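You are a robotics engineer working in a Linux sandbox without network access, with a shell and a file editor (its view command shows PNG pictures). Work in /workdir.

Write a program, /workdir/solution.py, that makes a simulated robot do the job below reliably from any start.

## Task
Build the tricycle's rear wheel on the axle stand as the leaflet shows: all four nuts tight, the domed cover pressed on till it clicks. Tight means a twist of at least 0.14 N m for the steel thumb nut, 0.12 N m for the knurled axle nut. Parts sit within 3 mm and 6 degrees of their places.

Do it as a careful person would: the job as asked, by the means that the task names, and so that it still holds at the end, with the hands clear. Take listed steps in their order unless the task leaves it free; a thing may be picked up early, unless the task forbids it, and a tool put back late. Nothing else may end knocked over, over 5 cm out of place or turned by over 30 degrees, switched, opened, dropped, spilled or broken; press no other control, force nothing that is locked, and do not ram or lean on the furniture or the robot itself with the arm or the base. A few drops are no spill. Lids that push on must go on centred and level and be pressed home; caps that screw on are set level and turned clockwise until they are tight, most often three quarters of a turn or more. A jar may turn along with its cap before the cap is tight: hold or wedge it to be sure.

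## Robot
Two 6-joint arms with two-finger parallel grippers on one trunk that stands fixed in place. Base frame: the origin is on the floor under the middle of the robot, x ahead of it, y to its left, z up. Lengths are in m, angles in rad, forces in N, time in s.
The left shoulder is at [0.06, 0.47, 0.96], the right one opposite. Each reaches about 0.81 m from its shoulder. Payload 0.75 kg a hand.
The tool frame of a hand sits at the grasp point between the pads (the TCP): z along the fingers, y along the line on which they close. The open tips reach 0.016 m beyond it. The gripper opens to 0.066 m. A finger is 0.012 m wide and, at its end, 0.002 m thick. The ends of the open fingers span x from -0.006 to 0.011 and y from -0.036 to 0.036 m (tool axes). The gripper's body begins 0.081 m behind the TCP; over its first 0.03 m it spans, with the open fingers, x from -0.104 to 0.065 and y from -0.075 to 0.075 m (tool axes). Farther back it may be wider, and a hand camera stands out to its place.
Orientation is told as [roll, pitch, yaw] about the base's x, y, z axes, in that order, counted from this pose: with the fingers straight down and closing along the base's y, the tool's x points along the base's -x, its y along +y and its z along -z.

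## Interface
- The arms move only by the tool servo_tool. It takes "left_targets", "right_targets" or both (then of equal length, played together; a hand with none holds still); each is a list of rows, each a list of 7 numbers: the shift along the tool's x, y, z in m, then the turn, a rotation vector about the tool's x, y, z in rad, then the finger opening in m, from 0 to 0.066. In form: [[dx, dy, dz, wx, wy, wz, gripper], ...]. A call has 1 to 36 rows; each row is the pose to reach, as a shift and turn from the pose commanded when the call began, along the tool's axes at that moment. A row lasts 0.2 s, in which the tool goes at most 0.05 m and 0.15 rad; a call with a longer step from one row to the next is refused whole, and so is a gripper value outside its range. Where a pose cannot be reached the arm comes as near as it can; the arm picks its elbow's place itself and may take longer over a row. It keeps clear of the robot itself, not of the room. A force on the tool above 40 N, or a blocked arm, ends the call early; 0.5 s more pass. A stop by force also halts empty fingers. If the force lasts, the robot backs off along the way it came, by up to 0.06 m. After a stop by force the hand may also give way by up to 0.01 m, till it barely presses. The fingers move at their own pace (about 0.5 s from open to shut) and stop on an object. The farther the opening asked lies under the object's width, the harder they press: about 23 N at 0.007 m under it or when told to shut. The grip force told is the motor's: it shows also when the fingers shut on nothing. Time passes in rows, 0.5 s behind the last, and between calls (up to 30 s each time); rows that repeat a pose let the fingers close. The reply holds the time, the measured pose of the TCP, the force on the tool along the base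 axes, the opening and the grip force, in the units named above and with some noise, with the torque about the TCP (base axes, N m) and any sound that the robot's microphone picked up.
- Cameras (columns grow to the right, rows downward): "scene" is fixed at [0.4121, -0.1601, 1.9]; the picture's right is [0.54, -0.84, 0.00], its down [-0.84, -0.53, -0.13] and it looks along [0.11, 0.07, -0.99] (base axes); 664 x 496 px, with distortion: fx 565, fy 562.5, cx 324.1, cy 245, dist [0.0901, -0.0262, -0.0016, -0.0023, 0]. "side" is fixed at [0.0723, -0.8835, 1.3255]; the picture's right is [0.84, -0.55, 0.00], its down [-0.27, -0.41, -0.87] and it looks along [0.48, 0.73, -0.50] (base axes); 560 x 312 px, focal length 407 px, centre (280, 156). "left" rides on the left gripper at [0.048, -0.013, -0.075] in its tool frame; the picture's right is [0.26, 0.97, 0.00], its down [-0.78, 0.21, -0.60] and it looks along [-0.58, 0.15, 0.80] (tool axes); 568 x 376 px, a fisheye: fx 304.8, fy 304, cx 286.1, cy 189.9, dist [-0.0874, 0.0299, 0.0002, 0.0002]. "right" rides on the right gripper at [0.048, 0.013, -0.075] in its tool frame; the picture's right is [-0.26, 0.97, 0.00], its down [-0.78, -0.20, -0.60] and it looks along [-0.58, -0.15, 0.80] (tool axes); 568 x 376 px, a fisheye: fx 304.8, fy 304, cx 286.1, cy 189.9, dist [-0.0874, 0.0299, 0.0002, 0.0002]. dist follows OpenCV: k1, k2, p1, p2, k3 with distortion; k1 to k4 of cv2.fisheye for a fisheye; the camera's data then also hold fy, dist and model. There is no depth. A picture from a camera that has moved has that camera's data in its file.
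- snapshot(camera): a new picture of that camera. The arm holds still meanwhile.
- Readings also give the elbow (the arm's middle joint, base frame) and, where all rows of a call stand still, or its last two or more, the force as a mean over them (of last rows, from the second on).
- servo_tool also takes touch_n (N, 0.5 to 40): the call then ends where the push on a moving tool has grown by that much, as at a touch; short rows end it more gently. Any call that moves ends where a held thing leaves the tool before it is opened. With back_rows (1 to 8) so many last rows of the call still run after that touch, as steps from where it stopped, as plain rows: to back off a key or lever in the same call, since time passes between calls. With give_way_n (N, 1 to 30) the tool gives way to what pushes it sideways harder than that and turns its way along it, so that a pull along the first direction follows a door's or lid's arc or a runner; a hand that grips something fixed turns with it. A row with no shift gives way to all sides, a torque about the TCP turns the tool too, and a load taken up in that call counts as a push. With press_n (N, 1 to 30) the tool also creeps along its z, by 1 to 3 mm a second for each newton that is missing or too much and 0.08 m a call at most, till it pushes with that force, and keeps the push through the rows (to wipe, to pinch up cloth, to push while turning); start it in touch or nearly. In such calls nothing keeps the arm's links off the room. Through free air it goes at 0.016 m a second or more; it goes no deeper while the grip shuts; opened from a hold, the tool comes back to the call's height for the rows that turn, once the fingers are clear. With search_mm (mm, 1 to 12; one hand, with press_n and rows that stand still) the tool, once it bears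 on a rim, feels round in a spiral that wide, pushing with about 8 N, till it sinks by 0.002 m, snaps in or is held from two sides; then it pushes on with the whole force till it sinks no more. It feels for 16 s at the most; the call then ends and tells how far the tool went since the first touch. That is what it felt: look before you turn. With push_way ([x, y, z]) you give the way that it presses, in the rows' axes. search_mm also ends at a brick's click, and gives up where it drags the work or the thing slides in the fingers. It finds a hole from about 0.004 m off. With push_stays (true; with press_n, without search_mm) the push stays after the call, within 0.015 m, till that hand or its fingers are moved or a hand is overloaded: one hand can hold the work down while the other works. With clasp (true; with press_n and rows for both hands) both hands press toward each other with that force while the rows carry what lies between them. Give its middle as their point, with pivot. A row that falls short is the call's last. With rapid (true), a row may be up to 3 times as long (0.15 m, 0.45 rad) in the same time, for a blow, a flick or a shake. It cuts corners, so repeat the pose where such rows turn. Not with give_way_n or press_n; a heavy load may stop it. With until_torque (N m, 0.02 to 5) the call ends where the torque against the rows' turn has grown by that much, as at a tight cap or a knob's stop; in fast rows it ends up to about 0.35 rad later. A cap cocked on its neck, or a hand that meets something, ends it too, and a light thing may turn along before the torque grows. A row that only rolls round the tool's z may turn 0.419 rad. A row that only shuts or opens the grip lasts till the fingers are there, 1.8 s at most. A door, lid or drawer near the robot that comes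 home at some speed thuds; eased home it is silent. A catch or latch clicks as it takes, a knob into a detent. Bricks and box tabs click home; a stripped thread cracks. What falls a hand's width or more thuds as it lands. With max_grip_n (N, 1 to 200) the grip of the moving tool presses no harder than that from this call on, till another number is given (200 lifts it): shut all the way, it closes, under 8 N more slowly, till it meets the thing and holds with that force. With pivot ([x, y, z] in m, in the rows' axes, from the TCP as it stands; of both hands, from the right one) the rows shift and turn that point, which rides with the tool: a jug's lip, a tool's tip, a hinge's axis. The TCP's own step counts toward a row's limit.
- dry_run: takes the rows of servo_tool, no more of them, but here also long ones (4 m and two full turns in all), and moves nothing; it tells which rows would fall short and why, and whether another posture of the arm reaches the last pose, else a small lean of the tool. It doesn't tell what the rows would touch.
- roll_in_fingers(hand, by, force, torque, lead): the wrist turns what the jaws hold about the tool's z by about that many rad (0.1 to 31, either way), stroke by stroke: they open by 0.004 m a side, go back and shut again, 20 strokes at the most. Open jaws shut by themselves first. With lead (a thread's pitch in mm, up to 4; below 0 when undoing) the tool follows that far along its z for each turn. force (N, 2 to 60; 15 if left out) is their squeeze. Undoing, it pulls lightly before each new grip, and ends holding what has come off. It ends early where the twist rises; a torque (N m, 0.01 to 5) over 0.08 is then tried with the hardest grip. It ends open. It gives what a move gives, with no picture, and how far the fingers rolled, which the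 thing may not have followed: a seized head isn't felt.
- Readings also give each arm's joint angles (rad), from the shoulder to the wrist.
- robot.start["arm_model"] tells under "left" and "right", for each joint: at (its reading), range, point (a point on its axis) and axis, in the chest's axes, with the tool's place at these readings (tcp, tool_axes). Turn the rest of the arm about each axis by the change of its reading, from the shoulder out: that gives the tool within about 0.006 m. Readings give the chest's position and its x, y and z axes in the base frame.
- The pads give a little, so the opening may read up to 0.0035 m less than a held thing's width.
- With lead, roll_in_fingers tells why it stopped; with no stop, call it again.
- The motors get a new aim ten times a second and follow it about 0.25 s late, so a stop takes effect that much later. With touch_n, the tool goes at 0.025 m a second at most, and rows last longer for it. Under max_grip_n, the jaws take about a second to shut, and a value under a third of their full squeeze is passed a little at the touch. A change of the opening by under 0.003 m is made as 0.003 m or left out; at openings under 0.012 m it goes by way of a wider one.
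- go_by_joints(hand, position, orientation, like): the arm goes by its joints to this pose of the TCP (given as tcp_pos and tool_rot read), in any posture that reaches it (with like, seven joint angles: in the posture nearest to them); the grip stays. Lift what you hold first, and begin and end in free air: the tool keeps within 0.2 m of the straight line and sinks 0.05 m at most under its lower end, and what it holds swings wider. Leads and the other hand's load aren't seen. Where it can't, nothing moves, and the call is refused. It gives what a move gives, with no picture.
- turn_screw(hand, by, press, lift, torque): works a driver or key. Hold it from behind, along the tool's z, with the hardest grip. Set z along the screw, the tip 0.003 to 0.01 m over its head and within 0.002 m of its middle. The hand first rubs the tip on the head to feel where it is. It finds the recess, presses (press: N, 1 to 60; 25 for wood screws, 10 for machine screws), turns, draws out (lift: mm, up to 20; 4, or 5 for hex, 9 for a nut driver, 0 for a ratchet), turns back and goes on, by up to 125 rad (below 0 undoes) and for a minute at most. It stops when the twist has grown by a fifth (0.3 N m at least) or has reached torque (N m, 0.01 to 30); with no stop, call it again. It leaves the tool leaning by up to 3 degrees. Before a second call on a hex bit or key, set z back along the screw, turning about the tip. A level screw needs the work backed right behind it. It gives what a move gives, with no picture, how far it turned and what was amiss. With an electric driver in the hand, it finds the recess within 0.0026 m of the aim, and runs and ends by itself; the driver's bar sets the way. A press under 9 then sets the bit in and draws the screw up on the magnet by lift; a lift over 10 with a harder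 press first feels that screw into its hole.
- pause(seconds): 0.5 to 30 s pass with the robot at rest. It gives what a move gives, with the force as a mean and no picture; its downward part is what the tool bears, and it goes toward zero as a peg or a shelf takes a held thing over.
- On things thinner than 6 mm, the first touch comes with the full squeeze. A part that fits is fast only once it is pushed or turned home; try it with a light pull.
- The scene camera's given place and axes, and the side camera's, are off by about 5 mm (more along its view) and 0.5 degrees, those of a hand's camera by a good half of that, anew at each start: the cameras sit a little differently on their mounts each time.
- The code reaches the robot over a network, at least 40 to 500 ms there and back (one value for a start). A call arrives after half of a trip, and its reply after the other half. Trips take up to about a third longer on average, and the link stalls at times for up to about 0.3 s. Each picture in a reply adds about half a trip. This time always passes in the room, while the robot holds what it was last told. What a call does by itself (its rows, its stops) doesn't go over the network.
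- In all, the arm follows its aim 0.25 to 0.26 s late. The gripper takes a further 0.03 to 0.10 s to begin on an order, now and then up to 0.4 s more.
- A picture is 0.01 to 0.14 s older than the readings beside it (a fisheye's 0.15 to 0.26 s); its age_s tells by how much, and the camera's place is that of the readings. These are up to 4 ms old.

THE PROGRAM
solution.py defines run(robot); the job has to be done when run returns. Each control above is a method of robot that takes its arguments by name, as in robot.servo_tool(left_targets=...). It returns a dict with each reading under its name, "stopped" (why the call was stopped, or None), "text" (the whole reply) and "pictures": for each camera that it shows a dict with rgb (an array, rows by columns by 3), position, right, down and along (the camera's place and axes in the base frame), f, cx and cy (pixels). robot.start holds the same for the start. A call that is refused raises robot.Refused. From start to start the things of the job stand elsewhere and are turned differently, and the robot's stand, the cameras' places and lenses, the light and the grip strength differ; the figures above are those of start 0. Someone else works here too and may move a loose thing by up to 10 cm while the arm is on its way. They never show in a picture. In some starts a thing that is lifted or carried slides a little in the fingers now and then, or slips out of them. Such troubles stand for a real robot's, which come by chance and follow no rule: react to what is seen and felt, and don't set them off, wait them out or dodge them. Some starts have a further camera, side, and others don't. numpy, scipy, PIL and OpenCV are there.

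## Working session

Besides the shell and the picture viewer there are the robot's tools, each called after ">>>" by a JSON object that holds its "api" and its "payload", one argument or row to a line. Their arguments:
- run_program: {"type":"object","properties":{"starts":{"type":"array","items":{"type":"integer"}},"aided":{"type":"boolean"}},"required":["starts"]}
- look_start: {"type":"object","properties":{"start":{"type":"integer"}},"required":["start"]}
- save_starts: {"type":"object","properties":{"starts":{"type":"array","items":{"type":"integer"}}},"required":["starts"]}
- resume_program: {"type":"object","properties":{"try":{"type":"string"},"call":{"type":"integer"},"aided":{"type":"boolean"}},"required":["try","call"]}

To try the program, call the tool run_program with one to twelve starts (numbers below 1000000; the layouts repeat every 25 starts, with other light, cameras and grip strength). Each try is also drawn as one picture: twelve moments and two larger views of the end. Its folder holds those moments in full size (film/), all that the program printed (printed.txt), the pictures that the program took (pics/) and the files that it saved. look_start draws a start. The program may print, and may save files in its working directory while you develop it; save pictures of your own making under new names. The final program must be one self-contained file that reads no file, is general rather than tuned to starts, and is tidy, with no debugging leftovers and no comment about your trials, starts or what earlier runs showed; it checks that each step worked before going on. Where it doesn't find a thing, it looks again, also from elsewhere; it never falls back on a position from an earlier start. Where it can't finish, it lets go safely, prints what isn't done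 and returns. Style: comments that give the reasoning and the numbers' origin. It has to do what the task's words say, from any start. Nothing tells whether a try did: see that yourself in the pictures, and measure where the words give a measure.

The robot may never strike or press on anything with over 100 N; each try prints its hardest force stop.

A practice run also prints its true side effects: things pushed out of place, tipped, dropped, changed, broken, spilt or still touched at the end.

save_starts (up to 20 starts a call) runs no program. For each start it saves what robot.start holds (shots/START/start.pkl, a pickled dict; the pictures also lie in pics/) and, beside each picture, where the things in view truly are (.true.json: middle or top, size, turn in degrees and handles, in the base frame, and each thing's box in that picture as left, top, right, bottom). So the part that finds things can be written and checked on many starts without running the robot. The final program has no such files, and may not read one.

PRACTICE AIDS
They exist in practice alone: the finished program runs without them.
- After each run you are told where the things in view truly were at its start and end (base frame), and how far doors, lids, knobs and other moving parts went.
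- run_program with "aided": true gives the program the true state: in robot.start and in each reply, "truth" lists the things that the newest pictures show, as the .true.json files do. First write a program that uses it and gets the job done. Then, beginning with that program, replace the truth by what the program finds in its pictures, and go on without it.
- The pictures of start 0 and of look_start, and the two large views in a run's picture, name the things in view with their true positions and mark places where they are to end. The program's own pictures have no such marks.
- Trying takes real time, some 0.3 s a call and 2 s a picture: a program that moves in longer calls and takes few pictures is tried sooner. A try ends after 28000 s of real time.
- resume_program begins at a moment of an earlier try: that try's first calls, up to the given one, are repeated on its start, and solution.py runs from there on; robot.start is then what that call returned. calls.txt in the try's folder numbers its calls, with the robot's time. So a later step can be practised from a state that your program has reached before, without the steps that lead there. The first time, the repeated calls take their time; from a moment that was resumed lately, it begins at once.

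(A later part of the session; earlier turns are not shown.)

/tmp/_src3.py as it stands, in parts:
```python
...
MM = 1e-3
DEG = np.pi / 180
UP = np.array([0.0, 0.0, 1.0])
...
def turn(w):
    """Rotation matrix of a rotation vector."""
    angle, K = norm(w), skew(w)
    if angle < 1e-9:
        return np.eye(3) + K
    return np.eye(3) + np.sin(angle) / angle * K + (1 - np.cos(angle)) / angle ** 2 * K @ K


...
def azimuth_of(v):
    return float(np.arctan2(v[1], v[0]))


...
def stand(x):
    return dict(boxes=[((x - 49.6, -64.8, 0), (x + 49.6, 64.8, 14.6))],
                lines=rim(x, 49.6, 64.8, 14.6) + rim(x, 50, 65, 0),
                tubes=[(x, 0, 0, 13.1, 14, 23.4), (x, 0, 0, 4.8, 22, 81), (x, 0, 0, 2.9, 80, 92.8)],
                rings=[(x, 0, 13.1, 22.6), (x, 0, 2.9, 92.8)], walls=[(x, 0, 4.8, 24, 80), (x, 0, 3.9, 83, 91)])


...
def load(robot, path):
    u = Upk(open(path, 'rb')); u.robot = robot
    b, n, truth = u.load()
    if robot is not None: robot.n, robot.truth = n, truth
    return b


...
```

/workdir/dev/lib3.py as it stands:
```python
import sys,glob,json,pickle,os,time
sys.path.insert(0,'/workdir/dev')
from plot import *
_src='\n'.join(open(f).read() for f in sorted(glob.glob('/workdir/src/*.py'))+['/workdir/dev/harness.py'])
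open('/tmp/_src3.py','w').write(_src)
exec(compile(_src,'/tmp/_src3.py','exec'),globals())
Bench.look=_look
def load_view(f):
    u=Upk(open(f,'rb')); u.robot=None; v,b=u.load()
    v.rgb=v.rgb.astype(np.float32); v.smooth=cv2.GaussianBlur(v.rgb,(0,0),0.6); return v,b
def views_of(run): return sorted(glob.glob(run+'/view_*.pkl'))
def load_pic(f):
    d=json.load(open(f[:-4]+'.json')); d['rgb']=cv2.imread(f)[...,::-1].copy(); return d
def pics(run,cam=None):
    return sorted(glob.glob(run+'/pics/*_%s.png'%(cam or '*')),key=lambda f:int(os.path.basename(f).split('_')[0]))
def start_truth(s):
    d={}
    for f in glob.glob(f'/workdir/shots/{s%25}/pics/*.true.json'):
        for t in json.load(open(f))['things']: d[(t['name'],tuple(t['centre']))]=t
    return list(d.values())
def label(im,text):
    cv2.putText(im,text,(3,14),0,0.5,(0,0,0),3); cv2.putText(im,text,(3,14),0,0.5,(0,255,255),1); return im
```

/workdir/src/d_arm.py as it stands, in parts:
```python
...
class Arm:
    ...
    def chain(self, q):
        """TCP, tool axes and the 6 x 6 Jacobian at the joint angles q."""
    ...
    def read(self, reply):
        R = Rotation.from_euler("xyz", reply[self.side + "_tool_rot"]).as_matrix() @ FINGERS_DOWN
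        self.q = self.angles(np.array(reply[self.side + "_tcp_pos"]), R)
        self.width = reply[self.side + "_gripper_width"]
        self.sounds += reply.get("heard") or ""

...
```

```bash
cd /workdir; cut -c1-150 runs/035_start0/out.txt; ls runs/035_start0 | grep -v view_
```

```text
 [216] pick thumb nut right at [-167.3    7.9    0.1] tilt 0 slant 30 az 80 seat ease 0.82
 [221]   closed 18.7 of 19.8 23.5 moved [ 0.4 -1.5  0.1]
 [223]   hold m 0.84/0.80 n 99 shift [ 1.4 -0.6 -0.1] turn [-0.6 -0.6  0. ] w 18.7 est-true [ 0.5  0.6 -0.4] z 32.3 tilt 1 yaw -1.0
 [223] put on thumb nut ease 0.83 angle -47
 [225]   hold m 0.73/0.69 n 100 shift [-0.1  0.1 -0.1] turn [-0.2  0.1 -0. ] w 18.7 est-true [ 0.4 -0.5 -0.4] z 108.3 tilt 0 yaw -44.0
 [230]   hold m 0.83/0.79 n 99 shift [-0.3  0.   0.3] turn [ 0.2 -0.5 -0. ] w 18.7 est-true [ 0.4 -0.5 -0.5] z 71.3 tilt 0 yaw -45.0
 [236]   hold m 0.82/0.78 n 99 shift [-0.  0. -0.] turn [-0.1  0.1 -0. ] w 18.7 est-true [ 0.7  0.1 -1. ] z 67.3 tilt 0 yaw -45.0
 [236]   line_up [ 0.1 -0.2 66.3] tilt [-0.  -0.   0.1]
 [237]   slide_on [ 0.4 -0.4 57.2] tilt [-0.2 -0.5  0.1]
 [238]   hold m 0.80/0.77 n 98 shift [-0.4  0.   0.2] turn [ 0.1  0.3 -0. ] w 18.7 est-true [ 0.8 -0.2 -1.1] z 58.3 tilt 0 yaw -45.0
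 [239]   glide   az 36 -> 58 (58) [-0.4  6.7  0.9] Tz -0.03 w 18.7
 [240]   glide   az 58 -> 8 (8) [0.1 5.6 0.9] Tz 0.05 w 18.7
 [244]   gauge m 0.76/0.73 n 113 [-0.   0.3 58. ] tilt 0.5 est-true [-0.2  0.2 -0.3] z 58.3 tilt 0 yaw -72.0
 [244] screw
 [252]   glide 0.07  az 78 -> -11 (-12) [-1.4  4.2  0.8] Tz 0.08 w 19.0
 [256]   glide 0.07  az 79 -> -11 (-12) [-2.2  3.6  0.3] Tz 0.10 w 18.7
      settle 0 [-1.2  0.8 -1. ] [0.1 0.3 0. ]
      settle 0 [-0.7  1.1 -1.1] [ 0.  -0.   0.1]
 [271]   gauge m 0.80/0.75 n 141 [ 0.6 -0.7 56.9] tilt 0.1 est-true [-0.  -0.2 -0.4] z 56.3 tilt 0 yaw -176.0
      settle 0 [-1.6  1.  -0.4] [0.1 0.1 0.2]
 [292]   gauge m 0.79/0.76 n 138 [ 0.5 -0.8 55.7] tilt 0.2 est-true [ 0.6 -0.1 -0.6] z 55.3 tilt 0 yaw 92.0
 [313] stand shifted [-0.5 -1.4  0. ] match 0.58/0.48
 [313]   gauge m 0.74/0.69 n 144 [ 0.6  0.2 55.5] tilt 0.4 est-true [-0.5 -0.8  1.2] z 54.3 tilt 0 yaw -2.0
 [334] stand shifted [0.8 1.1 0. ] match 0.56/0.45
 [334]   gauge m 0.72/0.69 n 138 [ 0.3 -0.4 53.8] tilt 0.3 est-true [ 0.6 -0.   0.5] z 53.3 tilt 0 yaw -90.0
      settle 0 [ 0.3 -1.1  1.1] [-0.  -0.2 -0.1]
 [344]   glide 0.07  az 78 -> -11 (-12) [0.  5.8 1.8] Tz 0.13 w 18.7
 [348]   glide 0.07 STOP az 79 -> 77 (-12) [-2.4  2.4  0.6] Tz -0.11 w 18.7
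 [351]   glide   az 77 -> 79 (78) [-0.   1.3 -3.3] Tz -0.09 w 24.7
      settle 1 [1.6 0.  0.3] [ 0.6 -0.   0.1]
 [354]   glide 0.2  az 79 -> -10 (-12) [ 1.9 20.2  1.7] Tz 0.19 w 19.0
      settle 0 [ 1.   1.4 -1.5] [ 0.  -0.   0.3]
 [359]   glide 0.2  az 79 -> -10 (-12) [ 0.8 21.2  0.1] Tz 0.25 w 19.0
 [364]   glide 0.14  az 79 -> -10 (-12) [ 2.4 22.7  1.1] Tz 0.20 w 19.0
 [368]   glide 0.07  az 79 -> -10 (-12) [ 1.3 20.3  1.1] Tz 0.24 w 19.0
 [372]   glide 0.07 STOP az 79 -> 78 (-12) [-2.8  2.8  1.3] Tz -0.11 w 18.7
      settle 1 [ 0.3  1.5 -2.2] [0.1 0.1 0.1]
 [378]   glide 0.2 STOP az 78 -> -9 (-12) [ 1.2 23.5 -1.6] Tz -0.05 w 18.7
      settle 1 [ 0.1  2.  -1.7] [ 0.1 -0.3  0.2]
 [384]   glide 0.2  az 79 -> -9 (-12) [ 0.4 21.9 -0.9] Tz 0.30 w 18.7
      settle 1 [-1.8 -0.1 -0.8] [0.6 0.2 0.4]
 [390]   glide 0.14  az 79 -> -9 (-12) [-1.7 30.8 -0.1] Tz 0.26 w 18.0
 [394]   glide 0.07 STOP az 78 -> 65 (-12) [-2.4 11.5 -0.2] Tz -0.07 w 18.7
      settle 1 [ 0.7  1.2 -1. ] [0.3 0.1 0.3]
 [400]   glide 0.2  az 79 -> -9 (-12) [ 0.2 30.8 -0.6] Tz 0.26 w 18.0
 [405]   glide 0.2  az 78 -> -10 (-12) [ 1.6 20.2 -0.3] Tz 0.28 w 18.7
 [410]   glide 0.14 STOP az 79 -> 52 (-12) [-0.5 17.5 -0.8] Tz -0.03 w 18.7
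 [413] tight after 8.1 turns
 [414] stand shifted [ 2.4 -0.1  0. ] match 0.61/0.56
 [414]   gauge m 0.75/0.67 n 112 [-0.2 -0.  53.4] tilt 0.7 est-true [-0.7 -1.   0.1] z 53.3 tilt 0 yaw -54.0
== state 05 at call 414, t=884, cpu=8
 [414] turn wheel from -19 by -51
      settle 1 [0.5 0.5 1.4] [0.1 0.1 0.1]
 [420]   closed 19.0 of 19.8 22.4 moved [-0.1 -0.   0.2]
 [421]   glide   az 70 -> 16 (16) [-0.6  0.5 -0.2] Tz 0.08 w 19.0
 [425]   now at -70
 [427] pick thumb nut right at [-106.1 -205.4    0.1] tilt 0 slant 30 az -30 seat ease 0.72
      settle 2 [-1.1  0.4 -1.1] [-0.   0.1  0.3]
 [435]   closed 18.7 of 19.8 22.9 moved [0.7 0.  0.5]
 [437]   hold m 0.80/0.75 n 102 shift [ 0.7 -0.5  0.8] turn [-0.1 -0.2 -0. ] w 18.7 est-true [-1.1 -0.1 -0.1] z 31.3 tilt 0 yaw 66.0
 [437] put on thumb nut ease 0.71 angle 50
 [439]   hold m 0.81/0.77 n 103 shift [-0.3 -0.1 -0. ] turn [-0.4 -0.  -0. ] w 18.7 est-true [-0.3  0.5 -1. ] z 107.3 tilt 0 yaw 129.0
      settle 5 [ 1.3 -0.8  2. ] [-0.1 -0.1  0.1]
 [445]   hold m 0.82/0.77 n 101 shift [-0.4  0.1  0.4] turn [ 0.2 -0.7 -0. ] w 18.7 est-true [-0.6 -0.3 -0.7] z 73.3 tilt 0 yaw 130.0
      settle 5 [1.2 1.3 2. ] [ 0.1 -0.2  0.2]
 [451]   hold m 0.81/0.77 n 101 shift [ 0. -0. -0.] turn [ 0.2 -0.1 -0. ] w 18.7 est-true [-0.4  0.7 -0.5] z 69.3 tilt 1 yaw 130.0
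 [454]   hold m 0.81/0.77 n 101 shift [ 0.   0.  -0.1] turn [ 0.   0.3 -0. ] w 18.7 est-true [-0.9  0.4  0.3] z 67.3 tilt 1 yaw 130.0
 [454]   line_up [-0.2 -0.7 67.6] tilt [-0.1  0.2  0.1]
 [455]   slide_on [ 0.5 -0.2 58.2] tilt [-0.1 -0.3  0.1]
 [456]   hold m 0.75/0.67 n 101 shift [-0.4 -0.   0.2] turn [-0.3 -0.  -0. ] w 18.7 est-true [-1.1  0.1 -0.3] z 58.3 tilt 0 yaw 130.0
 [457]   glide   az 33 -> 56 (58) [  0.1 -19.4   1.7] Tz -0.23 w 19.0
 [458]   glide   az 56 -> 7 (8) [ -1.1 -10.3   1.3] Tz 0.06 w 19.0
 [462]   gauge m 0.75/0.72 n 111 [ 0.5 -0.3 58.5] tilt 0.3 est-true [-1.8 -0.1  0.2] z 58.3 tilt 0 yaw 65.0
 [462] screw
 [462] turn wheel from 25 by -17
 [470]   glide   az 20 -> -0 (0) [ 1.1 -3.4  0. ] Tz 0.05 w 18.7
 [474]   now at 13
      settle 2 [-0.5  0.1 -1.5] [-0.   0.1 -0. ]
 [502]   gauge m 0.83/0.79 n 138 [ 0.6 -1.  56.8] tilt 0.2 est-true [-1.6  0.8 -0.5] z 57.3 tilt 0 yaw -57.0
      settle 0 [ 1.7 -0.6  0.3] [ 0.1  0.1 -0.1]
 [516]   glide 0.07  az 78 -> -12 (-13) [-0.9  4.3  0.3] Tz 0.10 w 18.7
 [523]   gauge m 0.78/0.74 n 138 [ 0.4 -0.8 55.8] tilt 0.5 est-true [-1.3  0.7 -0.5] z 56.3 tilt 0 yaw -149.0
      settle 0 [-1.  -1.1 -1.3] [-0.3 -0.  -0.2]
 [544]   gauge m 0.72/0.66 n 139 [ 0.6 -0.7 54.6] tilt 0.4 est-true [-1.9  1.3 -0.7] z 55.3 tilt 0 yaw 117.0
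      settle 0 [ 1.  -0.1  1.7] [ 0.1  0.1 -0. ]
 [565]   gauge m 0.72/0.69 n 138 [ 0.1 -0.4 53.8] tilt 0.5 est-true [-1.5  0.6 -0.5] z 54.3 tilt 0 yaw 17.0
 [579]   glide 0.07  az 78 -> -11 (-13) [ 2.  21.7  1.3] Tz 0.23 w 18.7
      settle 1 [ 1.9  1.8 -1.1] [ 0.2 -0.   0.4]
 [584]   glide 0.07 STOP az 78 -> 42 (-13) [-0.3 23.1 -1. ] Tz -0.07 w 18.7
 [587]   glide   az 42 -> 78 (77) [-0.6  5.  -3. ] Tz -0.05 w 24.7
      settle 1 [ 0.   0.8 -2.2] [0.3 0.  0.2]
 [590]   glide 0.2  az 78 -> -11 (-13) [-1.  19.6 -1.6] Tz 0.22 w 18.7
 [597]   glide 0.2 STOP az 78 -> 43 (-13) [-1.3 18.9 -0.1] Tz -0.07 w 18.7
 [600]   glide   az 43 -> 78 (77) [ 0.4  4.7 -4.2] Tz -0.06 w 25.0
      settle 2 [-1.4 -0.8 -0.2] [ 0.3 -0.  -0.1]
 [604]   glide 0.14 STOP az 78 -> 45 (-13) [-1.2 18.   2. ] Tz -0.07 w 18.7
 [607] tight after 6.6 turns
 [608]   gauge m 0.72/0.67 n 112 [ 0.2 -0.7 53.2] tilt 0.8 est-true [-2.6  0.5 -0.1] z 53.3 tilt 0 yaw 35.0
== state 06 at call 608, t=1329, cpu=15
 [608] turn wheel from -18 by -52
 [615]   closed 19.0 of 19.8 23.2 moved [ 0.1 -0.8 -0.1]
 [616]   glide   az 61 -> 6 (5) [-1.5  0.2  0. ] Tz 0.10 w 18.7
 [620]   now at -69
 [622] pick thumb nut right at [-169.5  -33.2    0.1] tilt 0 slant 35 az -10 seat ease 0.82
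 [631]   closed 18.7 of 19.8 23.4 moved [-0.4 -0.3  0.1]
 [633]   hold m 0.85/0.80 n 99 shift [-0.3 -0.4  0.3] turn [-0.  -0.8  0. ] w 18.7 est-true [-1.3  1.2 -0.7] z 34.3 tilt 0 yaw -173.0
 [633] put on thumb nut ease 0.80 angle 54
 [635]   hold m 0.77/0.69 n 99 shift [-0.2  0.1 -0.3] turn [-0.   0.9 -0. ] w 18.7 est-true [-1.9  1.4 -1.3] z 110.3 tilt 1 yaw -137.0
 [641]   hold m 0.83/0.78 n 101 shift [ 0.3 -0.1 -0. ] turn [-0.1 -0.6  0. ] w 18.7 est-true [-1.1  1.2 -0.6] z 71.3 tilt 0 yaw -138.0
 [643]   hold m 0.84/0.80 n 100 shift [-0.3  0.1  0.2] turn [ 0.1 -0.2 -0. ] w 18.7 est-true [-1.3  1.3 -0.8] z 67.3 tilt 1 yaw -137.0
 [643]   line_up [-0.2  0.4 67.5] tilt [-0.2 -0.2 -0.2]
 [645]   wiggle [ 0.3  0.2 58.3] tilt [0.  0.  0.2]
 [645]   slide_on [ 0.3  0.2 58.3] tilt [0.  0.  0.2]
 [646]   hold m 0.80/0.77 n 101 shift [-0.4 -0.   0.2] turn [-0.3  0.1 -0. ] w 18.7 est-true [-1.9  1.1 -0.1] z 58.3 tilt 1 yaw -137.0
 [647]   glide   az 26 -> 56 (58) [  0.5 -21.7   1.2] Tz -0.24 w 18.7
 [648]   glide   az 56 -> 7 (8) [ -0.6 -12.7   0.7] Tz 0.04 w 19.0
 [652]   gauge m 0.80/0.77 n 112 [-0.2 -0.1 57.8] tilt 0.7 est-true [-1.7  0.8 -0.5] z 58.3 tilt 0 yaw 159.0
 [652] screw
 [652] turn wheel from 30 by -22
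 [663]   now at 10
      settle 3 [ 0.2  1.5 -2.6] [ 0.2 -0.   0. ]
 [690] stand shifted [-0.6 -1.7  0. ] match 0.57/0.48
 [690]   gauge m 0.82/0.75 n 142 [ 0.7  0.4 57.3] tilt 0.4 est-true [-1.6  1.   0. ] z 57.3 tilt 0 yaw 33.0
 [711]   gauge m 0.81/0.77 n 142 [ 0.7  0.3 56.2] tilt 0.1 est-true [-2.   0.1 -0.1] z 56.3 tilt 0 yaw -57.0
 [732]   gauge m 0.82/0.76 n 142 [ 0.8  0.2 55.3] tilt 0.3 est-true [-2.7  0.3 -0. ] z 55.3 tilt 0 yaw -147.0
 [753]   gauge m 0.76/0.72 n 143 [ 0.7  0.1 54.4] tilt 0.4 est-true [-2.8  0.2  0.1] z 54.3 tilt 0 yaw 123.0
 [767]   glide 0.07 STOP az 78 -> 4 (-12) [ 1.  18.7  0.1] Tz -0.22 w 18.7
 [770]   glide   az 5 -> 78 (78) [-0.6  3.9 -1.5] Tz -0.08 w 24.5
      settle 1 [-1.4  0.1  2.2] [0.5 0.  0.5]
 [773]   glide 0.2  az 78 -> -10 (-12) [ 1.5 21.8  0.5] Tz 0.29 w 18.7
      settle 2 [-0.9  0.9 -2.9] [ 0.7  0.1 -0.1]
 [780]   glide 0.2  az 77 -> -10 (-12) [ 0.2 21.3 -1.5] Tz 0.25 w 18.7
      settle 0 [-0.1  1.2 -1.8] [ 0.4 -0.1 -0. ]
 [785]   glide 0.14 STOP az 78 -> 55 (-12) [-1.2 15.3 -1.2] Tz -0.03 w 18.7
 [788] tight after 6.6 turns
 [789]   gauge m 0.73/0.68 n 117 [ 0.  -0.1 53.5] tilt 0.7 est-true [-2.7  0.5  0.2] z 53.3 tilt 0 yaw 133.0
== state 07 at call 789, t=1775, cpu=23
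 [792] pick bush left at [-119.1  340.8   -0.1] tilt 0 slant 30 az -80 seat ease 0.00
 [800]   closed 25.0 of 26.0 23.0 moved [-0.1  0.5 -0.1]
 [802]   hold m 0.72/0.69 n 142 shift [0.9 0.4 0.4] turn [-1.   1.1  0. ] w 25.0 est-true [-4.1 -0.8  0.4] z 32.3 tilt 0 yaw -22.0
 [802] set down left
 [804]   hold m 0.72/0.65 n 143 shift [ 0.3  0.2 -0.4] turn [ 0.1 -1.   0. ] w 25.0 est-true [-2.7  0.6  0.5] z 22.3 tilt 1 yaw 18.0
 [812] pick bush right at [-124.7   96.    -0.2] tilt 0 slant 40 az 70 seat ease 0.62
      settle 1 [ 0.3  0.7 -1.3] [0.1 0.  0.2]
 [817]   closed 25.0 of 26.0 22.8 moved [0.5 0.5 0.3]
 [819]   hold m 0.73/0.71 n 139 shift [ 1.8 -0.5  0.4] turn [ 0.  -0.5 -0. ] w 25.0 est-true [-2.6  1.6 -0.9] z 32.3 tilt 0 yaw 17.0
 [819] put on bush ease 0.63 
 [821]   hold m 0.69/0.65 n 138 shift [-0.  -0.  -0.1] turn [-0.5  0.2  0. ] w 25.0 est-true [-1.7  0.8 -0.6] z 107.3 tilt 0 yaw -18.0
 [827]   hold m 0.62/0.59 n 138 shift [-0.1 -0.1  0. ] turn [-0.5 -0.1  0. ] w 25.0 est-true [-1.8  0.9 -1.1] z 100.3 tilt 0 yaw -22.0
      settle 3 [ 0.4 -0.   1.5] [-0.  -0.1 -0.1]
 [831]   hold m 0.63/0.62 n 139 shift [ 0.4 -0.3 -0.2] turn [-1.1 -0.2  0. ] w 25.0 est-true [-1.2  1.  -1.2] z 98.3 tilt 1 yaw -22.0
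 [831]   line_up [ 0.7 -0.4 97.1] tilt [-1.2 -0.3 -0.1]
 [837]   wiggle [ 2.4 -1.  57.7] tilt [-0.1 -0.7  0. ]
 [837]   slide_on [ 2.4 -1.  57.7] tilt [-0.1 -0.7  0. ]
 [838]   hold m 0.79/0.64 n 71 shift [-0.1  0.4 -0. ] turn [ 1.5 -2.1  0. ] w 25.0 est-true [-0.9  0.7 -0.3] z 58.3 tilt 2 yaw -22.0
 [842]   gauge m 0.87/0.83 n 116 [ 0.4  0.2 57.9] tilt 0.8 est-true [-2.6 -0.1 -0.4] z 58.3 tilt 0 yaw -22.0
== state 08 at call 842, t=1867, cpu=28
 [845] pick washer left at [-157.3  227.2    7.9] tilt 0 slant 30 az -90 seat ease 0.00
 [851]   closed 37.2 of 39.2 22.8 moved [0.  1.1 0.1]
 [853]   hold m 0.66/0.51 n 186 shift [0.9 0.3 0.3] turn [-0.8  0.1  0. ] w 37.2 est-true [-2.7  0.4 -0.4] z 38.3 tilt 1 yaw -90.0
 [853] set down left
 [855]   hold m 0.65/0.61 n 190 shift [-0.8  0.2  0.3] turn [0.7 0.2 0. ] w 37.2 est-true [-2.5 -0.1 -1. ] z 23.3 tilt 1 yaw -40.0
 [863] pick washer right at [-127.5   98.    -0.2] tilt 0 slant 35 az 60 seat ease 0.44
 [872]   closed 37.2 of 39.2 22.9 moved [0.3 0.5 0. ]
 [874]   hold m 0.48/0.35 n 168 shift [2.1 0.1 1.2] turn [ 0.4 -0.2 -0. ] w 37.2 est-true [-3.7  0.3 -0.9] z 31.3 tilt 2 yaw -50.0
 [874] put on washer ease 0.47 
 [876]   hold m 0.47/0.38 n 169 shift [ 0.   0.  -0.1] turn [-0.3 -0.1  0. ] w 37.2 est-true [-2.9  0.6 -0.6] z 101.3 tilt 2 yaw -81.0
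 [882]   hold m 0.45/0.33 n 169 shift [ 0. -0. -0.] turn [ 0.1  0.  -0. ] w 37.2 est-true [-2.9  0.5 -0.3] z 99.3 tilt 2 yaw -79.0
 [885]   hold m 0.47/0.36 n 169 shift [-0.1  0.1  0. ] turn [0.1 0.1 0. ] w 37.2 est-true [-3.3  0.5 -0.6] z 96.3 tilt 1 yaw -79.0
 [885]   line_up [ 0.3 -0.4 96.2] tilt [ 0.1  0.2 -0. ]
 [887]   slide_on [ 0.1  0.3 76.2] tilt [ 0.  -0.2  0.2]
 [888]   hold m 0.56/0.39 n 148 shift [-0.5 -0.   0.5] turn [ 0.2 -0.3  0. ] w 37.2 est-true [-3.   0.7 -0.4] z 76.3 tilt 1 yaw -79.0
 [892]   gauge m 0.75/0.70 n 173 [-0.2 -0.1 76. ] tilt 0.1 est-true [-2.5 -0.1  0.2] z 76.3 tilt 0 yaw -78.0
== state 09 at call 892, t=1953, cpu=33
 [894] pick axle nut right at [-168.7  146.5   -0.1] tilt 0 slant 35 az 50 seat ease 0.48
 [900]   closed 21.1 of 21.0 22.8 moved [-0.1 -0.3 -0. ]
 [902]   hold m 0.87/0.66 n 96 shift [ 1.3 -0.5 -0.7] turn [-0.9  0.1  0. ] w 21.1 est-true [-2.2  0.9 -1.8] z 28.3 tilt 0 yaw 80.0
 [902] put on axle nut ease 0.52 
 [904]   hold m 0.79/0.56 n 96 shift [-0.1 -0.1  0. ] turn [-0.1  0.  -0. ] w 21.1 est-true [-2.   0.6 -0.7] z 106.3 tilt 1 yaw 63.0
 [908]   hold m 0.85/0.61 n 95 shift [ 0.4  0.1 -0.2] turn [ 0.1 -0.3 -0. ] w 21.1 est-true [-2.2  1.1 -1. ] z 100.3 tilt 1 yaw 60.0
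 [912]   hold m 0.86/0.68 n 96 shift [-0.2 -0.   0.1] turn [ 0.   0.2 -0. ] w 21.1 est-true [-2.2  1.1 -1. ] z 97.3 tilt 1 yaw 60.0
 [912]   line_up [-0.7 -0.6 96.3] tilt [-0.   0.2 -0.1]
 [913]   slide_on [ 1.6 -0.4 88.9] tilt [-0.1 -0.2  0. ]
 [914]   hold m 0.86/0.72 n 95 shift [0.1 0.  0.1] turn [-0.4  0.5 -0. ] w 21.1 est-true [-2.5  0.4 -0.4] z 89.3 tilt 0 yaw 61.0
 [915]   glide   az 31 -> 58 (58) [0.7 0.  1.4] Tz -0.24 w 20.9
 [916]   glide   az 58 -> 8 (8) [ 1.3 -0.3  1.2] Tz 0.01 w 20.6
 [920]   gauge m 0.77/0.65 n 119 [-0.1 -0.  89.8] tilt 0.4 est-true [-3.8  0.2  0.5] z 89.3 tilt 0 yaw 18.0
 [920] screw
      settle 0 [1.8 0.3 0.8] [ 0.1 -0.1  0.1]
 [946]   gauge m 0.79/0.64 n 138 [ 0.3  0.3 88.2] tilt 0.2 est-true [-3.2  0.2 -0.1] z 88.3 tilt 0 yaw 7.0
      settle 0 [-0.3 -0.9  1.2] [ 0.2  0.  -0.3]
 [967]   gauge m 0.80/0.69 n 140 [ 0.1  0.1 87. ] tilt 0.3 est-true [-3.2 -0.  -0.3] z 87.3 tilt 0 yaw -7.0
      settle 0 [-0.6  0.8 -1.5] [ 0.   0.2 -0. ]
 [988]   gauge m 0.78/0.62 n 142 [-0.1  0.1 85.7] tilt 0.3 est-true [-3.4 -0.   0.4] z 85.3 tilt 0 yaw -21.0
 [1009] stand shifted [0.8 0.9 0. ] match 0.57/0.49
 [1009]   gauge m 0.74/0.53 n 142 [-0.2 -0.  84.5] tilt 0.4 est-true [-2.7  0.7  0.2] z 84.3 tilt 0 yaw -35.0
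      settle 0 [ 1.5  0.9 -0.1] [0.1 0.  0.1]
 [1030]   gauge m 0.75/0.54 n 143 [-0.2  0.  83. ] tilt 0.4 est-true [-3.9  0.6 -0.3] z 83.3 tilt 0 yaw -52.0
 [1040]   glide 0.07 STOP az 68 -> -6 (-7) [-0.   0.3  1.6] Tz 0.01 w 20.9
      settle 0 [-0.7 -0.1 -2.2] [0.2 0.  0.4]
 [1045]   glide 0.2 STOP az 69 -> 43 (-7) [-0.6  0.9 -1.4] Tz -0.11 w 20.6
      settle 0 [-0.3  0.6 -2.2] [0.4 0.1 0.3]
 [1050]   glide 0.2  az 69 -> -6 (-7) [-0.   0.5 -0.8] Tz 0.18 w 20.9
      settle 0 [-1.5 -0.3 -1.7] [0.4 0.  0.5]
 [1055]   glide 0.12  az 69 -> -6 (-7) [-2.   1.9 -0.8] Tz 0.13 w 20.9
      settle 0 [-1.2 -0.2 -2. ] [ 0.5 -0.2  0.1]
 [1059]   glide 0.07 STOP az 69 -> 68 (-7) [-1.3  0.3 -1. ] Tz -0.07 w 21.1
 [1064]   glide 0.2 STOP az 69 -> 45 (-7) [-2.3  0.6  0.2] Tz -0.12 w 20.6
      settle 0 [ 1.  -0.9 -1.9] [ 0.6  0.2 -0.2]
 [1069]   glide 0.2  az 69 -> -6 (-7) [ 0.8 -0.1 -0.5] Tz 0.17 w 20.9
      settle 0 [ 1.1  1.1 -1.8] [0.4 0.  0.3]
 [1074]   glide 0.12 STOP az 69 -> 67 (-7) [-0.3  1.  -0.8] Tz -0.16 w 20.9
 [1077] tight after 6.6 turns
 [1078]   gauge m 0.65/0.51 n 130 [-0.2  0.3 82.3] tilt 0.6 est-true [-3.1 -0.7  0. ] z 82.3 tilt 0 yaw 61.0
== state 10 at call 1078, t=2380, cpu=40
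 [1080] view not placed
 [1080] pick cover right at [-195.8   66.2   -0.3] tilt 0 slant 40 az 10 seat ease 0.67
      settle 3 [-0.2 -0.8 -1.9] [-0.3  0.1  0.3]
 [1087]   closed 36.5 of 38.0 23.4 moved [0.3 0.6 0.1]
 [1089]   hold m 0.84/0.77 n 151 shift [ 1.5 -0.5 -0.7] turn [-0.1 -0.  -0.1] w 36.5 est-true [-0.5  0.2 -1.4] z 32.3 tilt 1 yaw 21.0
 [1089] put on cover ease 0.71 
 [1091]   hold m 0.62/0.55 n 151 shift [-0.5  0.1  0.2] turn [ 0.2 -0.7  0.1] w 36.5 est-true [-1.8  0.7 -0.8] z 114.3 tilt 0 yaw 42.0
 [1094]   hold m 0.60/0.54 n 153 shift [-0.3  0.1  0.1] turn [0.1 0.1 0.1] w 36.5 est-true [-2.5  0.5 -2.2] z 104.3 tilt 1 yaw 41.0
 [1097]   hold m 0.56/0.54 n 153 shift [-0.1  0.   0.1] turn [-0. -0.  0.] w 36.5 est-true [-2.5  1.  -1.3] z 98.3 tilt 1 yaw 42.0
 [1097]   line_up [ 0.5  0.1 97.5] tilt [-0.1 -0.1  0. ]
 [1099]   slide_on [ 1.1 -0.1 82.5] tilt [ 0.2 -0.5  0.1]
 [1100]   hold m 0.59/0.57 n 152 shift [-0.2 -0.1 -0. ] turn [-0.2  0.2  0.1] w 36.5 est-true [-2.2  0.8 -0.3] z 83.3 tilt 0 yaw 42.0
   push [-0. -0. -8.]
   push [ -0.  -0. -12.]
   [1102] heard snap
 [1106]   gauge m 0.69/0.61 n 198 [ 0.3  0.6 82. ] tilt 1.6 est-true [-3.1 -0.   0.2] z 82.3 tilt 0 yaw 42.0
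== state 11 at call 1106, t=2424, cpu=43
The wheel is built
settles 171 mean tries 0.77 err pct [1.  2.1 3.2]
  truth collar [ 3.1 -0.5 30.3] tilt 0 z 24.3
  truth studded disc [ 3.1  0.5 52.3] tilt 0 z 36.3
  truth tyre [ 4.1 -0.5 50.3] tilt 0 z 39.3
  truth drilled disc [ 4.1  0.5 58.3] tilt 0 z 50.3
  truth bush [ 3.1  0.5 67.3] tilt 0 z 58.3
  truth washer [ 3.1 -0.5 78.3] tilt 0 z 76.3
  truth thumb nut [-37.9 -15.5  63.3] tilt 0 z 53.3
  truth thumb nut [ 37.1 -27.5  63.3] tilt 0 z 53.3
  truth thumb nut [11.1 43.5 63.3] tilt 0 z 53.3
  truth axle nut [ 3.1  0.5 88.3] tilt 0 z 82.3
  truth cover [ 3.1  0.5 92.3] tilt 0 z 82.3
!end: calls 1108 t=2429 cpu=43
calls.txt
film
film.png
log.pkl
out.txt
pics
printed.txt
solution.py
start.pkl
state_05.pkl
state_06.pkl
state_07.pkl
state_08.pkl
state_09.pkl
state_10.pkl
state_11.pkl
```

View /workdir/runs/035_start0/film.png

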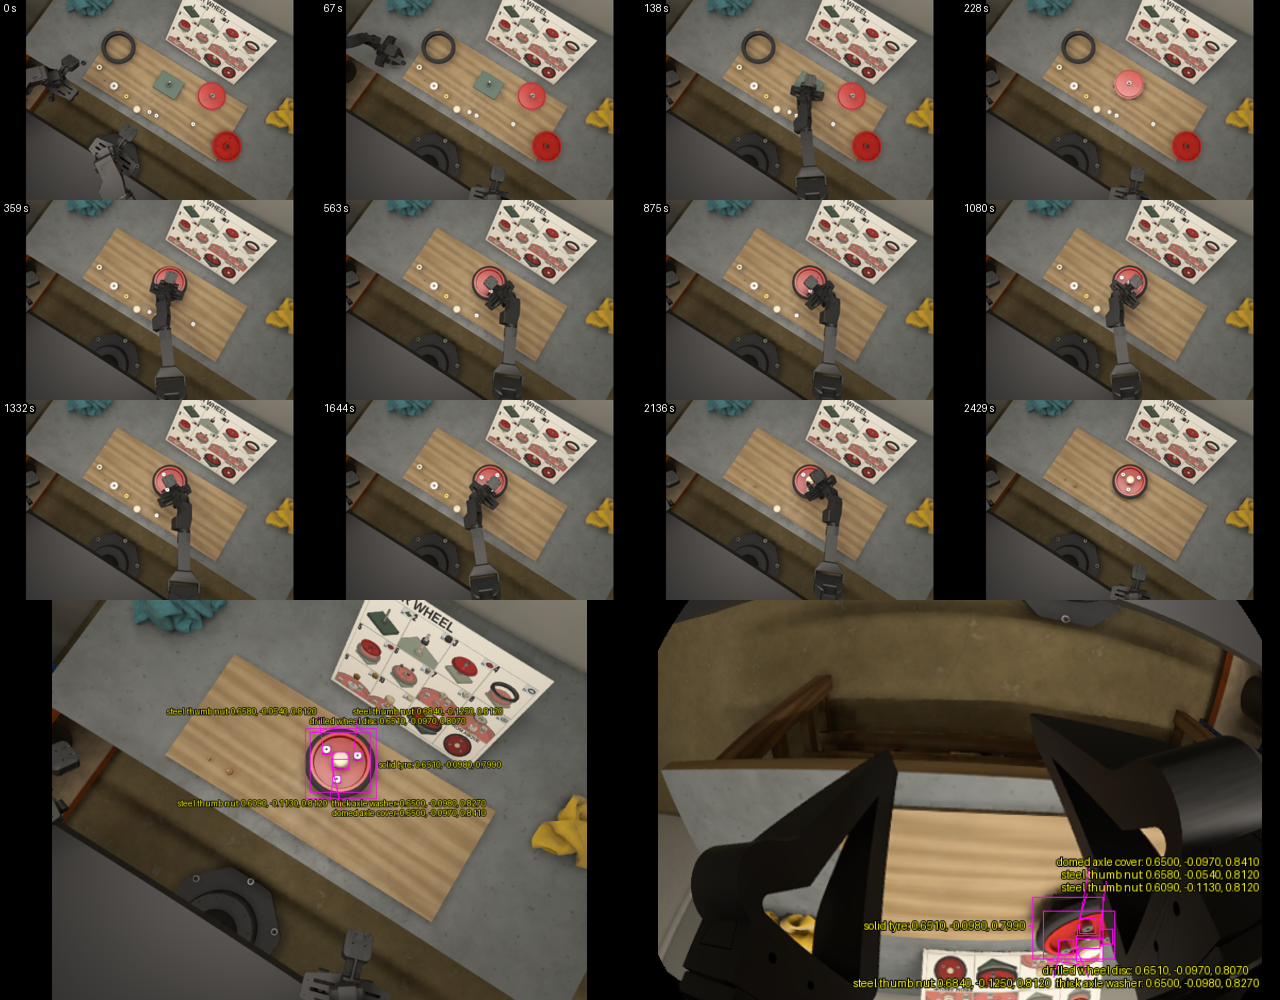

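```bash
cd /workdir; ls -l --time-style=full-iso runs/035_start0/{solution.py,start.pkl,state_*.pkl,log.pkl,film.png} runs/034_start0/{start.pkl,log.pkl} runs/033_start0/{start.pkl,log.pkl} runs/032_start0/{start.pkl,log.pkl} runs/031_start0/{start.pkl,log.pkl} solution.py | awk '{print $7,$9}'; du -sh runs; df -h /workdir | tail -1
```

```text
23:34:19.261632473 runs/031_start0/log.pkl
23:03:09.216639534 runs/031_start0/start.pkl
23:41:34.384702398 runs/032_start0/log.pkl
23:39:56.208250176 runs/032_start0/start.pkl
23:47:12.341677213 runs/033_start0/log.pkl
23:43:05.374859329 runs/033_start0/start.pkl
23:54:39.947935266 runs/034_start0/log.pkl
23:49:02.176481003 runs/034_start0/start.pkl
00:00:00.000000000 runs/035_start0/film.png
01:29:56.733925084 runs/035_start0/log.pkl
23:57:17.232516694 runs/035_start0/solution.py
00:05:56.259853131 runs/035_start0/start.pkl
00:26:38.437764878 runs/035_start0/state_05.pkl
00:43:48.759417979 runs/035_start0/state_06.pkl
01:05:27.117863098 runs/035_start0/state_07.pkl
01:08:32.569870920 runs/035_start0/state_08.pkl
01:11:21.068117641 runs/035_start0/state_09.pkl
01:28:23.735867630 runs/035_start0/state_10.pkl
01:29:51.057924844 runs/035_start0/state_11.pkl
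23:56:45.753689266 solution.py
1.3G	runs
/dev/vda        252G  2.8G   79G   4% /
```

```bash
cd /workdir; python3 - <<'E'
import pickle,numpy as np
L=pickle.load(open('runs/035_start0/log.pkl','rb'))
t=None
for e in L:
    tt=e['rep'].get('t')
    if 250<e['n']<275 or 935<e['n']<945: print(e['n'],e['call'],len(e['kw'].get('right_targets',[])),{k:v for k,v in e['kw'].items() if 'targets' not in k},tt and '%.1f'%(tt-t))
    t=tt or t
E
sed -n 250,256p runs/035_start0/calls.txt | cut -c1-200
```

```text
251 servo_tool 1 {} 1.1
252 servo_tool 17 {'until_torque': 0.07} 6.1
253 servo_tool 1 {} 1.1
254 servo_tool 17 {} 4.3
255 servo_tool 1 {} 1.1
256 servo_tool 17 {'until_torque': 0.07} 4.1
257 servo_tool 1 {} 1.1
258 servo_tool 17 {} 4.2
259 servo_tool 1 {} 1.1
260 servo_tool 17 {'until_torque': 0.07} 4.5
261 servo_tool 1 {} 1.3
262 servo_tool 17 {} 4.1
263 servo_tool 1 {} 1.1
264 servo_tool 17 {'until_torque': 0.07} 6.6
265 servo_tool 1 {} 1.1
266 servo_tool 17 {} 4.1
267 servo_tool 1 {} 1.1
268 servo_tool 17 {'until_torque': 0.07} 7.3
269 servo_tool 1 {} 1.2
270 servo_tool 17 {} 4.1
271 snapshot 0 {'camera': 'right'} None
272 servo_tool 1 {} 1.8
273 servo_tool 17 {'until_torque': 0.07} 6.1
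274 servo_tool 1 {} 0.9
936 servo_tool 1 {} 0.9
937 servo_tool 15 {} 3.7
938 servo_tool 1 {} 1.1
939 servo_tool 15 {'until_torque': 0.07} 4.6
940 servo_tool 1 {} 1.1
941 servo_tool 15 {} 3.7
942 servo_tool 1 {} 1.1
943 servo_tool 15 {'until_torque': 0.07} 4.1
944 servo_tool 1 {} 1.1
250 436.8 s servo_tool
251 437.9 s servo_tool
252 444.0 s servo_tool
253 445.1 s servo_tool
254 449.4 s servo_tool
255 450.5 s servo_tool
256 454.6 s servo_tool
```

```bash
cd /workdir; python3 - <<'E'
import sys; sys.path.insert(0,'/workdir/dev')
from lib3 import *
L=pickle.load(open('runs/035_start0/log.pkl','rb'))
for a,b in ((244,414),(474,608),(660,789),(920,1078)):
    print(' '.join('%.2f%s'%(e['rep']['right_torque'][2],'S' if e['rep']['stopped'] else '') for e in L if a<e['n']<b and 'until_torque' in e['kw']))
print([e['rep']['text'] for e in L if e['n']==1045][0][:1200])
for k in (4,5,6,7,8,9,10,11):
    b=load(None,'runs/%s_start0/state_%02d.pkl'%('031' if k==4 else '035',k)); print(k,(b.stand.p-b.board.p)@b.board.R/MM,'%.1f'%((azimuth_of(b.stand.R[:,0])-azimuth_of(b.board.R[:,0]))/DEG))
for f in sorted(glob.glob('runs/*/log.pkl')):
    if f.split('/')[1].endswith('start0'): continue
    L=pickle.load(open(f,'rb'))
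    try: print(f,max(e['rep'].get(s+'_gripper_force',0) for e in L for s in ('left','right')))
    except Exception as x: print(f,x)
E
```

```text
0.08 0.10 0.13 0.11 0.05 0.08 0.07 0.08 0.04 0.05 0.05 0.10 0.02 0.09 0.07 0.10 0.05 0.06 0.09 0.07 0.11 0.06 0.13 -0.11S 0.19 0.25 0.20 0.24 -0.11S -0.05S 0.30 0.26 -0.07S 0.26 0.28 -0.03S
0.09 0.05 0.09 0.08 0.08 0.07 0.09 0.05 0.10 0.02 0.10 0.10 0.07 0.11 0.09 0.03 0.09 0.07 0.08 0.07 0.08 0.09 0.01 0.23 -0.07S 0.22 -0.07S -0.07S
0.05 0.01 0.08 0.09 0.03 0.06 0.09 0.07 0.13 0.09 0.07 0.06 0.10 0.09 0.11 0.09 0.08 0.08 0.10 0.01 0.10 0.06 0.07 -0.22S 0.29 0.25 -0.03S
0.07 0.11 0.14 0.15 0.12 0.10 0.02 0.12 0.06 0.03 0.06 0.09 0.08 0.07 0.02 0.02 0.08 0.08 0.03 0.07 0.07 0.05 0.06 0.12 0.07 0.12 0.08 0.01S -0.11S 0.18 0.13 -0.07S -0.12S 0.17 -0.16S
t: 2315.6
left_tcp_pos: [0.2544, 0.3252, 0.9729]
left_tool_rot: [0.038, -0.063, -0.309]
left_ft_force: [0.1, 0.3, 0.5]
left_torque: [-0.01, 0.04, -0.01]
left_gripper_width: 0.0492
left_gripper_force: 0.1
left_joint angles: [0.688, -0.372, 0.0, 2.243, -0.061, 1.227, 0.398]
left_elbow: [0.019, 0.504, 1.2608]
right_tcp_pos: [0.6456, -0.099, 0.8451]
right_tool_rot: [-0.049, -0.764, 0.815]
right_ft_force: [0.9, 1.9, -3.0]
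right_torque: [0.03, -0.13, -0.11]
right_gripper_width: 0.0206
right_gripper_force: 23.2
right_joint angles: [0.52, 0.929, 0.0, 0.993, 0.335, 0.49, -0.511]
right_elbow: [0.2989, -0.333, 1.0919]
right joints allow a turn about the tool's z of: [3.491, -2.443]
chest position: [0.0004, 0.0, 0.9599]
chest axes: [[1.0, 0.0, -0.0003], [0.0, 1.0, -0.0001], [0.0003, 0.0001, 1.0]]
stopped in row 6 (right hand): the torque grew by the amount asked; the commanded pose is now the measured one
4 [39.9  0.1  0. ] -0.0
5 [44.4  0.7  0. ] 0.0
6 [46.   2.7  0. ] -0.0
7 [46.6  2.   0. ] 0.0
8 [46.1  1.7  0. ] 0.0
9 [46.7  2.   0. ] 0.0
10 [47.1  2.   0. ] 0.0
11 [46.9  2.5  0. ] 0.0
runs/005_start1/log.pkl string indices must be integers, not 'str'
runs/005_start12/log.pkl string indices must be integers, not 'str'
runs/005_start2/log.pkl string indices must be integers, not 'str'
runs/005_start24/log.pkl string indices must be integers, not 'str'
runs/006_start1/log.pkl string indices must be integers, not 'str'
runs/006_start10/log.pkl string indices must be integers, not 'str'
runs/006_start13/log.pkl string indices must be integers, not 'str'
runs/007_start1/log.pkl 0.2
runs/007_start10/log.pkl 0.2
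runs/007_start13/log.pkl 0.2
runs/007_start2/log.pkl 0.2
runs/007_start22/log.pkl 0.2
runs/007_start4/log.pkl 0.1
runs/007_start7/log.pkl 0.1
runs/034_start1/log.pkl 0.3
```

```bash
cd /workdir; python3 - <<'E'
import sys; sys.path.insert(0,'/workdir/dev')
from lib3 import *
np.set_printoptions(precision=2,suppress=True,linewidth=200)
L=pickle.load(open('runs/035_start0/log.pkl','rb'))
b=load(None,'runs/035_start0/state_05.pkl'); a=b.right
def row(e):
    r=e['rep']; a.read(r); p,R,J=a.chain(a.q); F=turn(UP*azimuth_of(p-a.shoulder)); w=np.r_[r['right_ft_force'],r['right_torque']]
    return np.r_[w[:3]@F,w[3:]@F,J.T@w,a.q*1e3]
S=[e for e in L if 'until_torque' in e['kw'] and not e['rep']['stopped']]
for lo,mid,hi in ((244,345,414),(474,576,608),(660,765,789),(920,1038,1078)):
    B=np.array([row(e) for e in S if lo<e['n']<mid]); base=np.median(B,0); print('base',base[:12],'\n  sd',B.std(0))
    for e in S:
        if mid<e['n']<hi: print(e['n'],row(e)-base)
E
```

```text
base [-8.17 -1.08  1.9   0.04 -0.02  0.08 -0.64 -0.12  1.43  0.06  1.38 -0.05] 
  sd [ 2.14  0.63  0.81  0.03  0.06  0.03  0.41  0.43  0.42  0.13  0.37  0.03  1.86  6.36 10.27  1.77  7.74  2.37]
354 [  0.49   2.73  -1.     0.01  -0.07   0.11   1.9    0.41  -0.09   0.39  -0.33  -0.06  24.52  10.04 -18.98   9.12  -1.95  -6.56]
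359 [  0.88   2.24  -1.2    0.03  -0.08   0.17   1.64   0.5   -0.1    0.32  -0.39  -0.1   25.81   9.37 -13.58  10.93  -2.6   -2.86]
364 [  4.92   4.48  -0.4    0.05   0.1    0.12   3.04  -0.42  -1.24   0.5   -1.15  -0.12  26.76  10.45 -18.56  14.39  -6.66  -6.99]
368 [  2.47   3.7   -1.     0.05  -0.03   0.16   2.57   0.18  -0.54   0.5   -0.75  -0.1   24.7    5.19  -7.02   7.38 -10.33  -0.92]
384 [  1.34   4.    -1.5    0.02  -0.05   0.22   2.82   0.64  -0.12   0.58  -0.58  -0.16  26.53  10.43 -13.15  12.93  -2.37 -14.79]
390 [ -1.9    5.51   1.3    0.15   0.04   0.18   3.75  -0.68  -0.31   0.85  -0.13  -0.12  41.67   9.24 -14.85  12.45  10.79  -2.83]
400 [ -1.71   5.25   1.     0.16   0.03   0.18   3.6   -0.52  -0.26   0.84  -0.16  -0.1   40.58  12.74 -18.86  13.02   2.69  -4.1 ]
405 [  1.19   2.15  -0.6    0.09  -0.02   0.2    1.61   0.13  -0.32   0.31  -0.45  -0.13  25.39   9.29  -9.94   3.66 -10.4    0.37]
base [-10.4   -1.14   2.2    0.02  -0.06   0.08  -0.66  -0.07   1.53   0.01   1.75  -0.05] 
  sd [ 2.76  0.6   1.09  0.04  0.07  0.03  0.38  0.49  0.37  0.09  0.44  0.03  2.06  8.85 13.92  2.84  8.75  4.25]
579 [  3.38   3.06  -1.4    0.09  -0.     0.15   2.14   0.36  -0.38   0.51  -0.81  -0.09  26.6   17.27 -27.39   9.48  -5.21  -3.67]
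590 [  1.6    3.25  -1.4    0.05   0.06   0.14   2.26   0.68   0.11   0.58  -0.42  -0.12  23.39  13.78 -14.26  12.77  -2.77  -3.49]
base [-8.43 -1.15  1.9   0.01 -0.07  0.08 -0.67 -0.24  1.34 -0.    1.42 -0.03] 
  sd [2.21 0.52 1.15 0.03 0.08 0.03 0.32 0.61 0.38 0.08 0.33 0.02 0.87 5.1  9.91 2.55 8.07 3.89]
773 [  4.29   3.06   1.2    0.14  -0.07   0.21   2.21  -1.42  -1.7    0.22  -1.32  -0.08  24.53   2.94   4.79   9.06 -21.16  -8.14]
780 [  4.24   3.33  -1.     0.08  -0.02   0.17   2.34   0.07  -0.84   0.41  -1.16  -0.09  24.26   3.1   10.28   8.21 -21.27  -7.01]
base [-8.57 -1.77  1.4   0.07 -0.1   0.07 -1.16 -0.17  0.9  -0.03  1.33  0.02] 
  sd [ 2.42  0.62  0.92  0.06  0.07  0.04  0.42  0.48  0.31  0.09  0.38  0.06  1.2  10.89 16.06  3.12  8.35  4.39]
1050 [ -0.69   0.09   0.3   -0.02   0.08   0.11   0.17   0.02   0.12  -0.02   0.1   -0.11  -1.79  10.85  -7.06   6.62  -2.88 -14.35]
1055 [-0.85 -0.51  0.3  -0.   -0.01  0.06 -0.29 -0.03  0.11 -0.06  0.16 -0.03  1.07  1.19 10.88  3.8  -3.66 -5.08]
1069 [  4.33   0.32   0.5   -0.06   0.12   0.1    0.32  -0.63  -0.83  -0.22  -0.7   -0.15  -2.    16.47 -17.56   4.25   0.21  -9.27]
```

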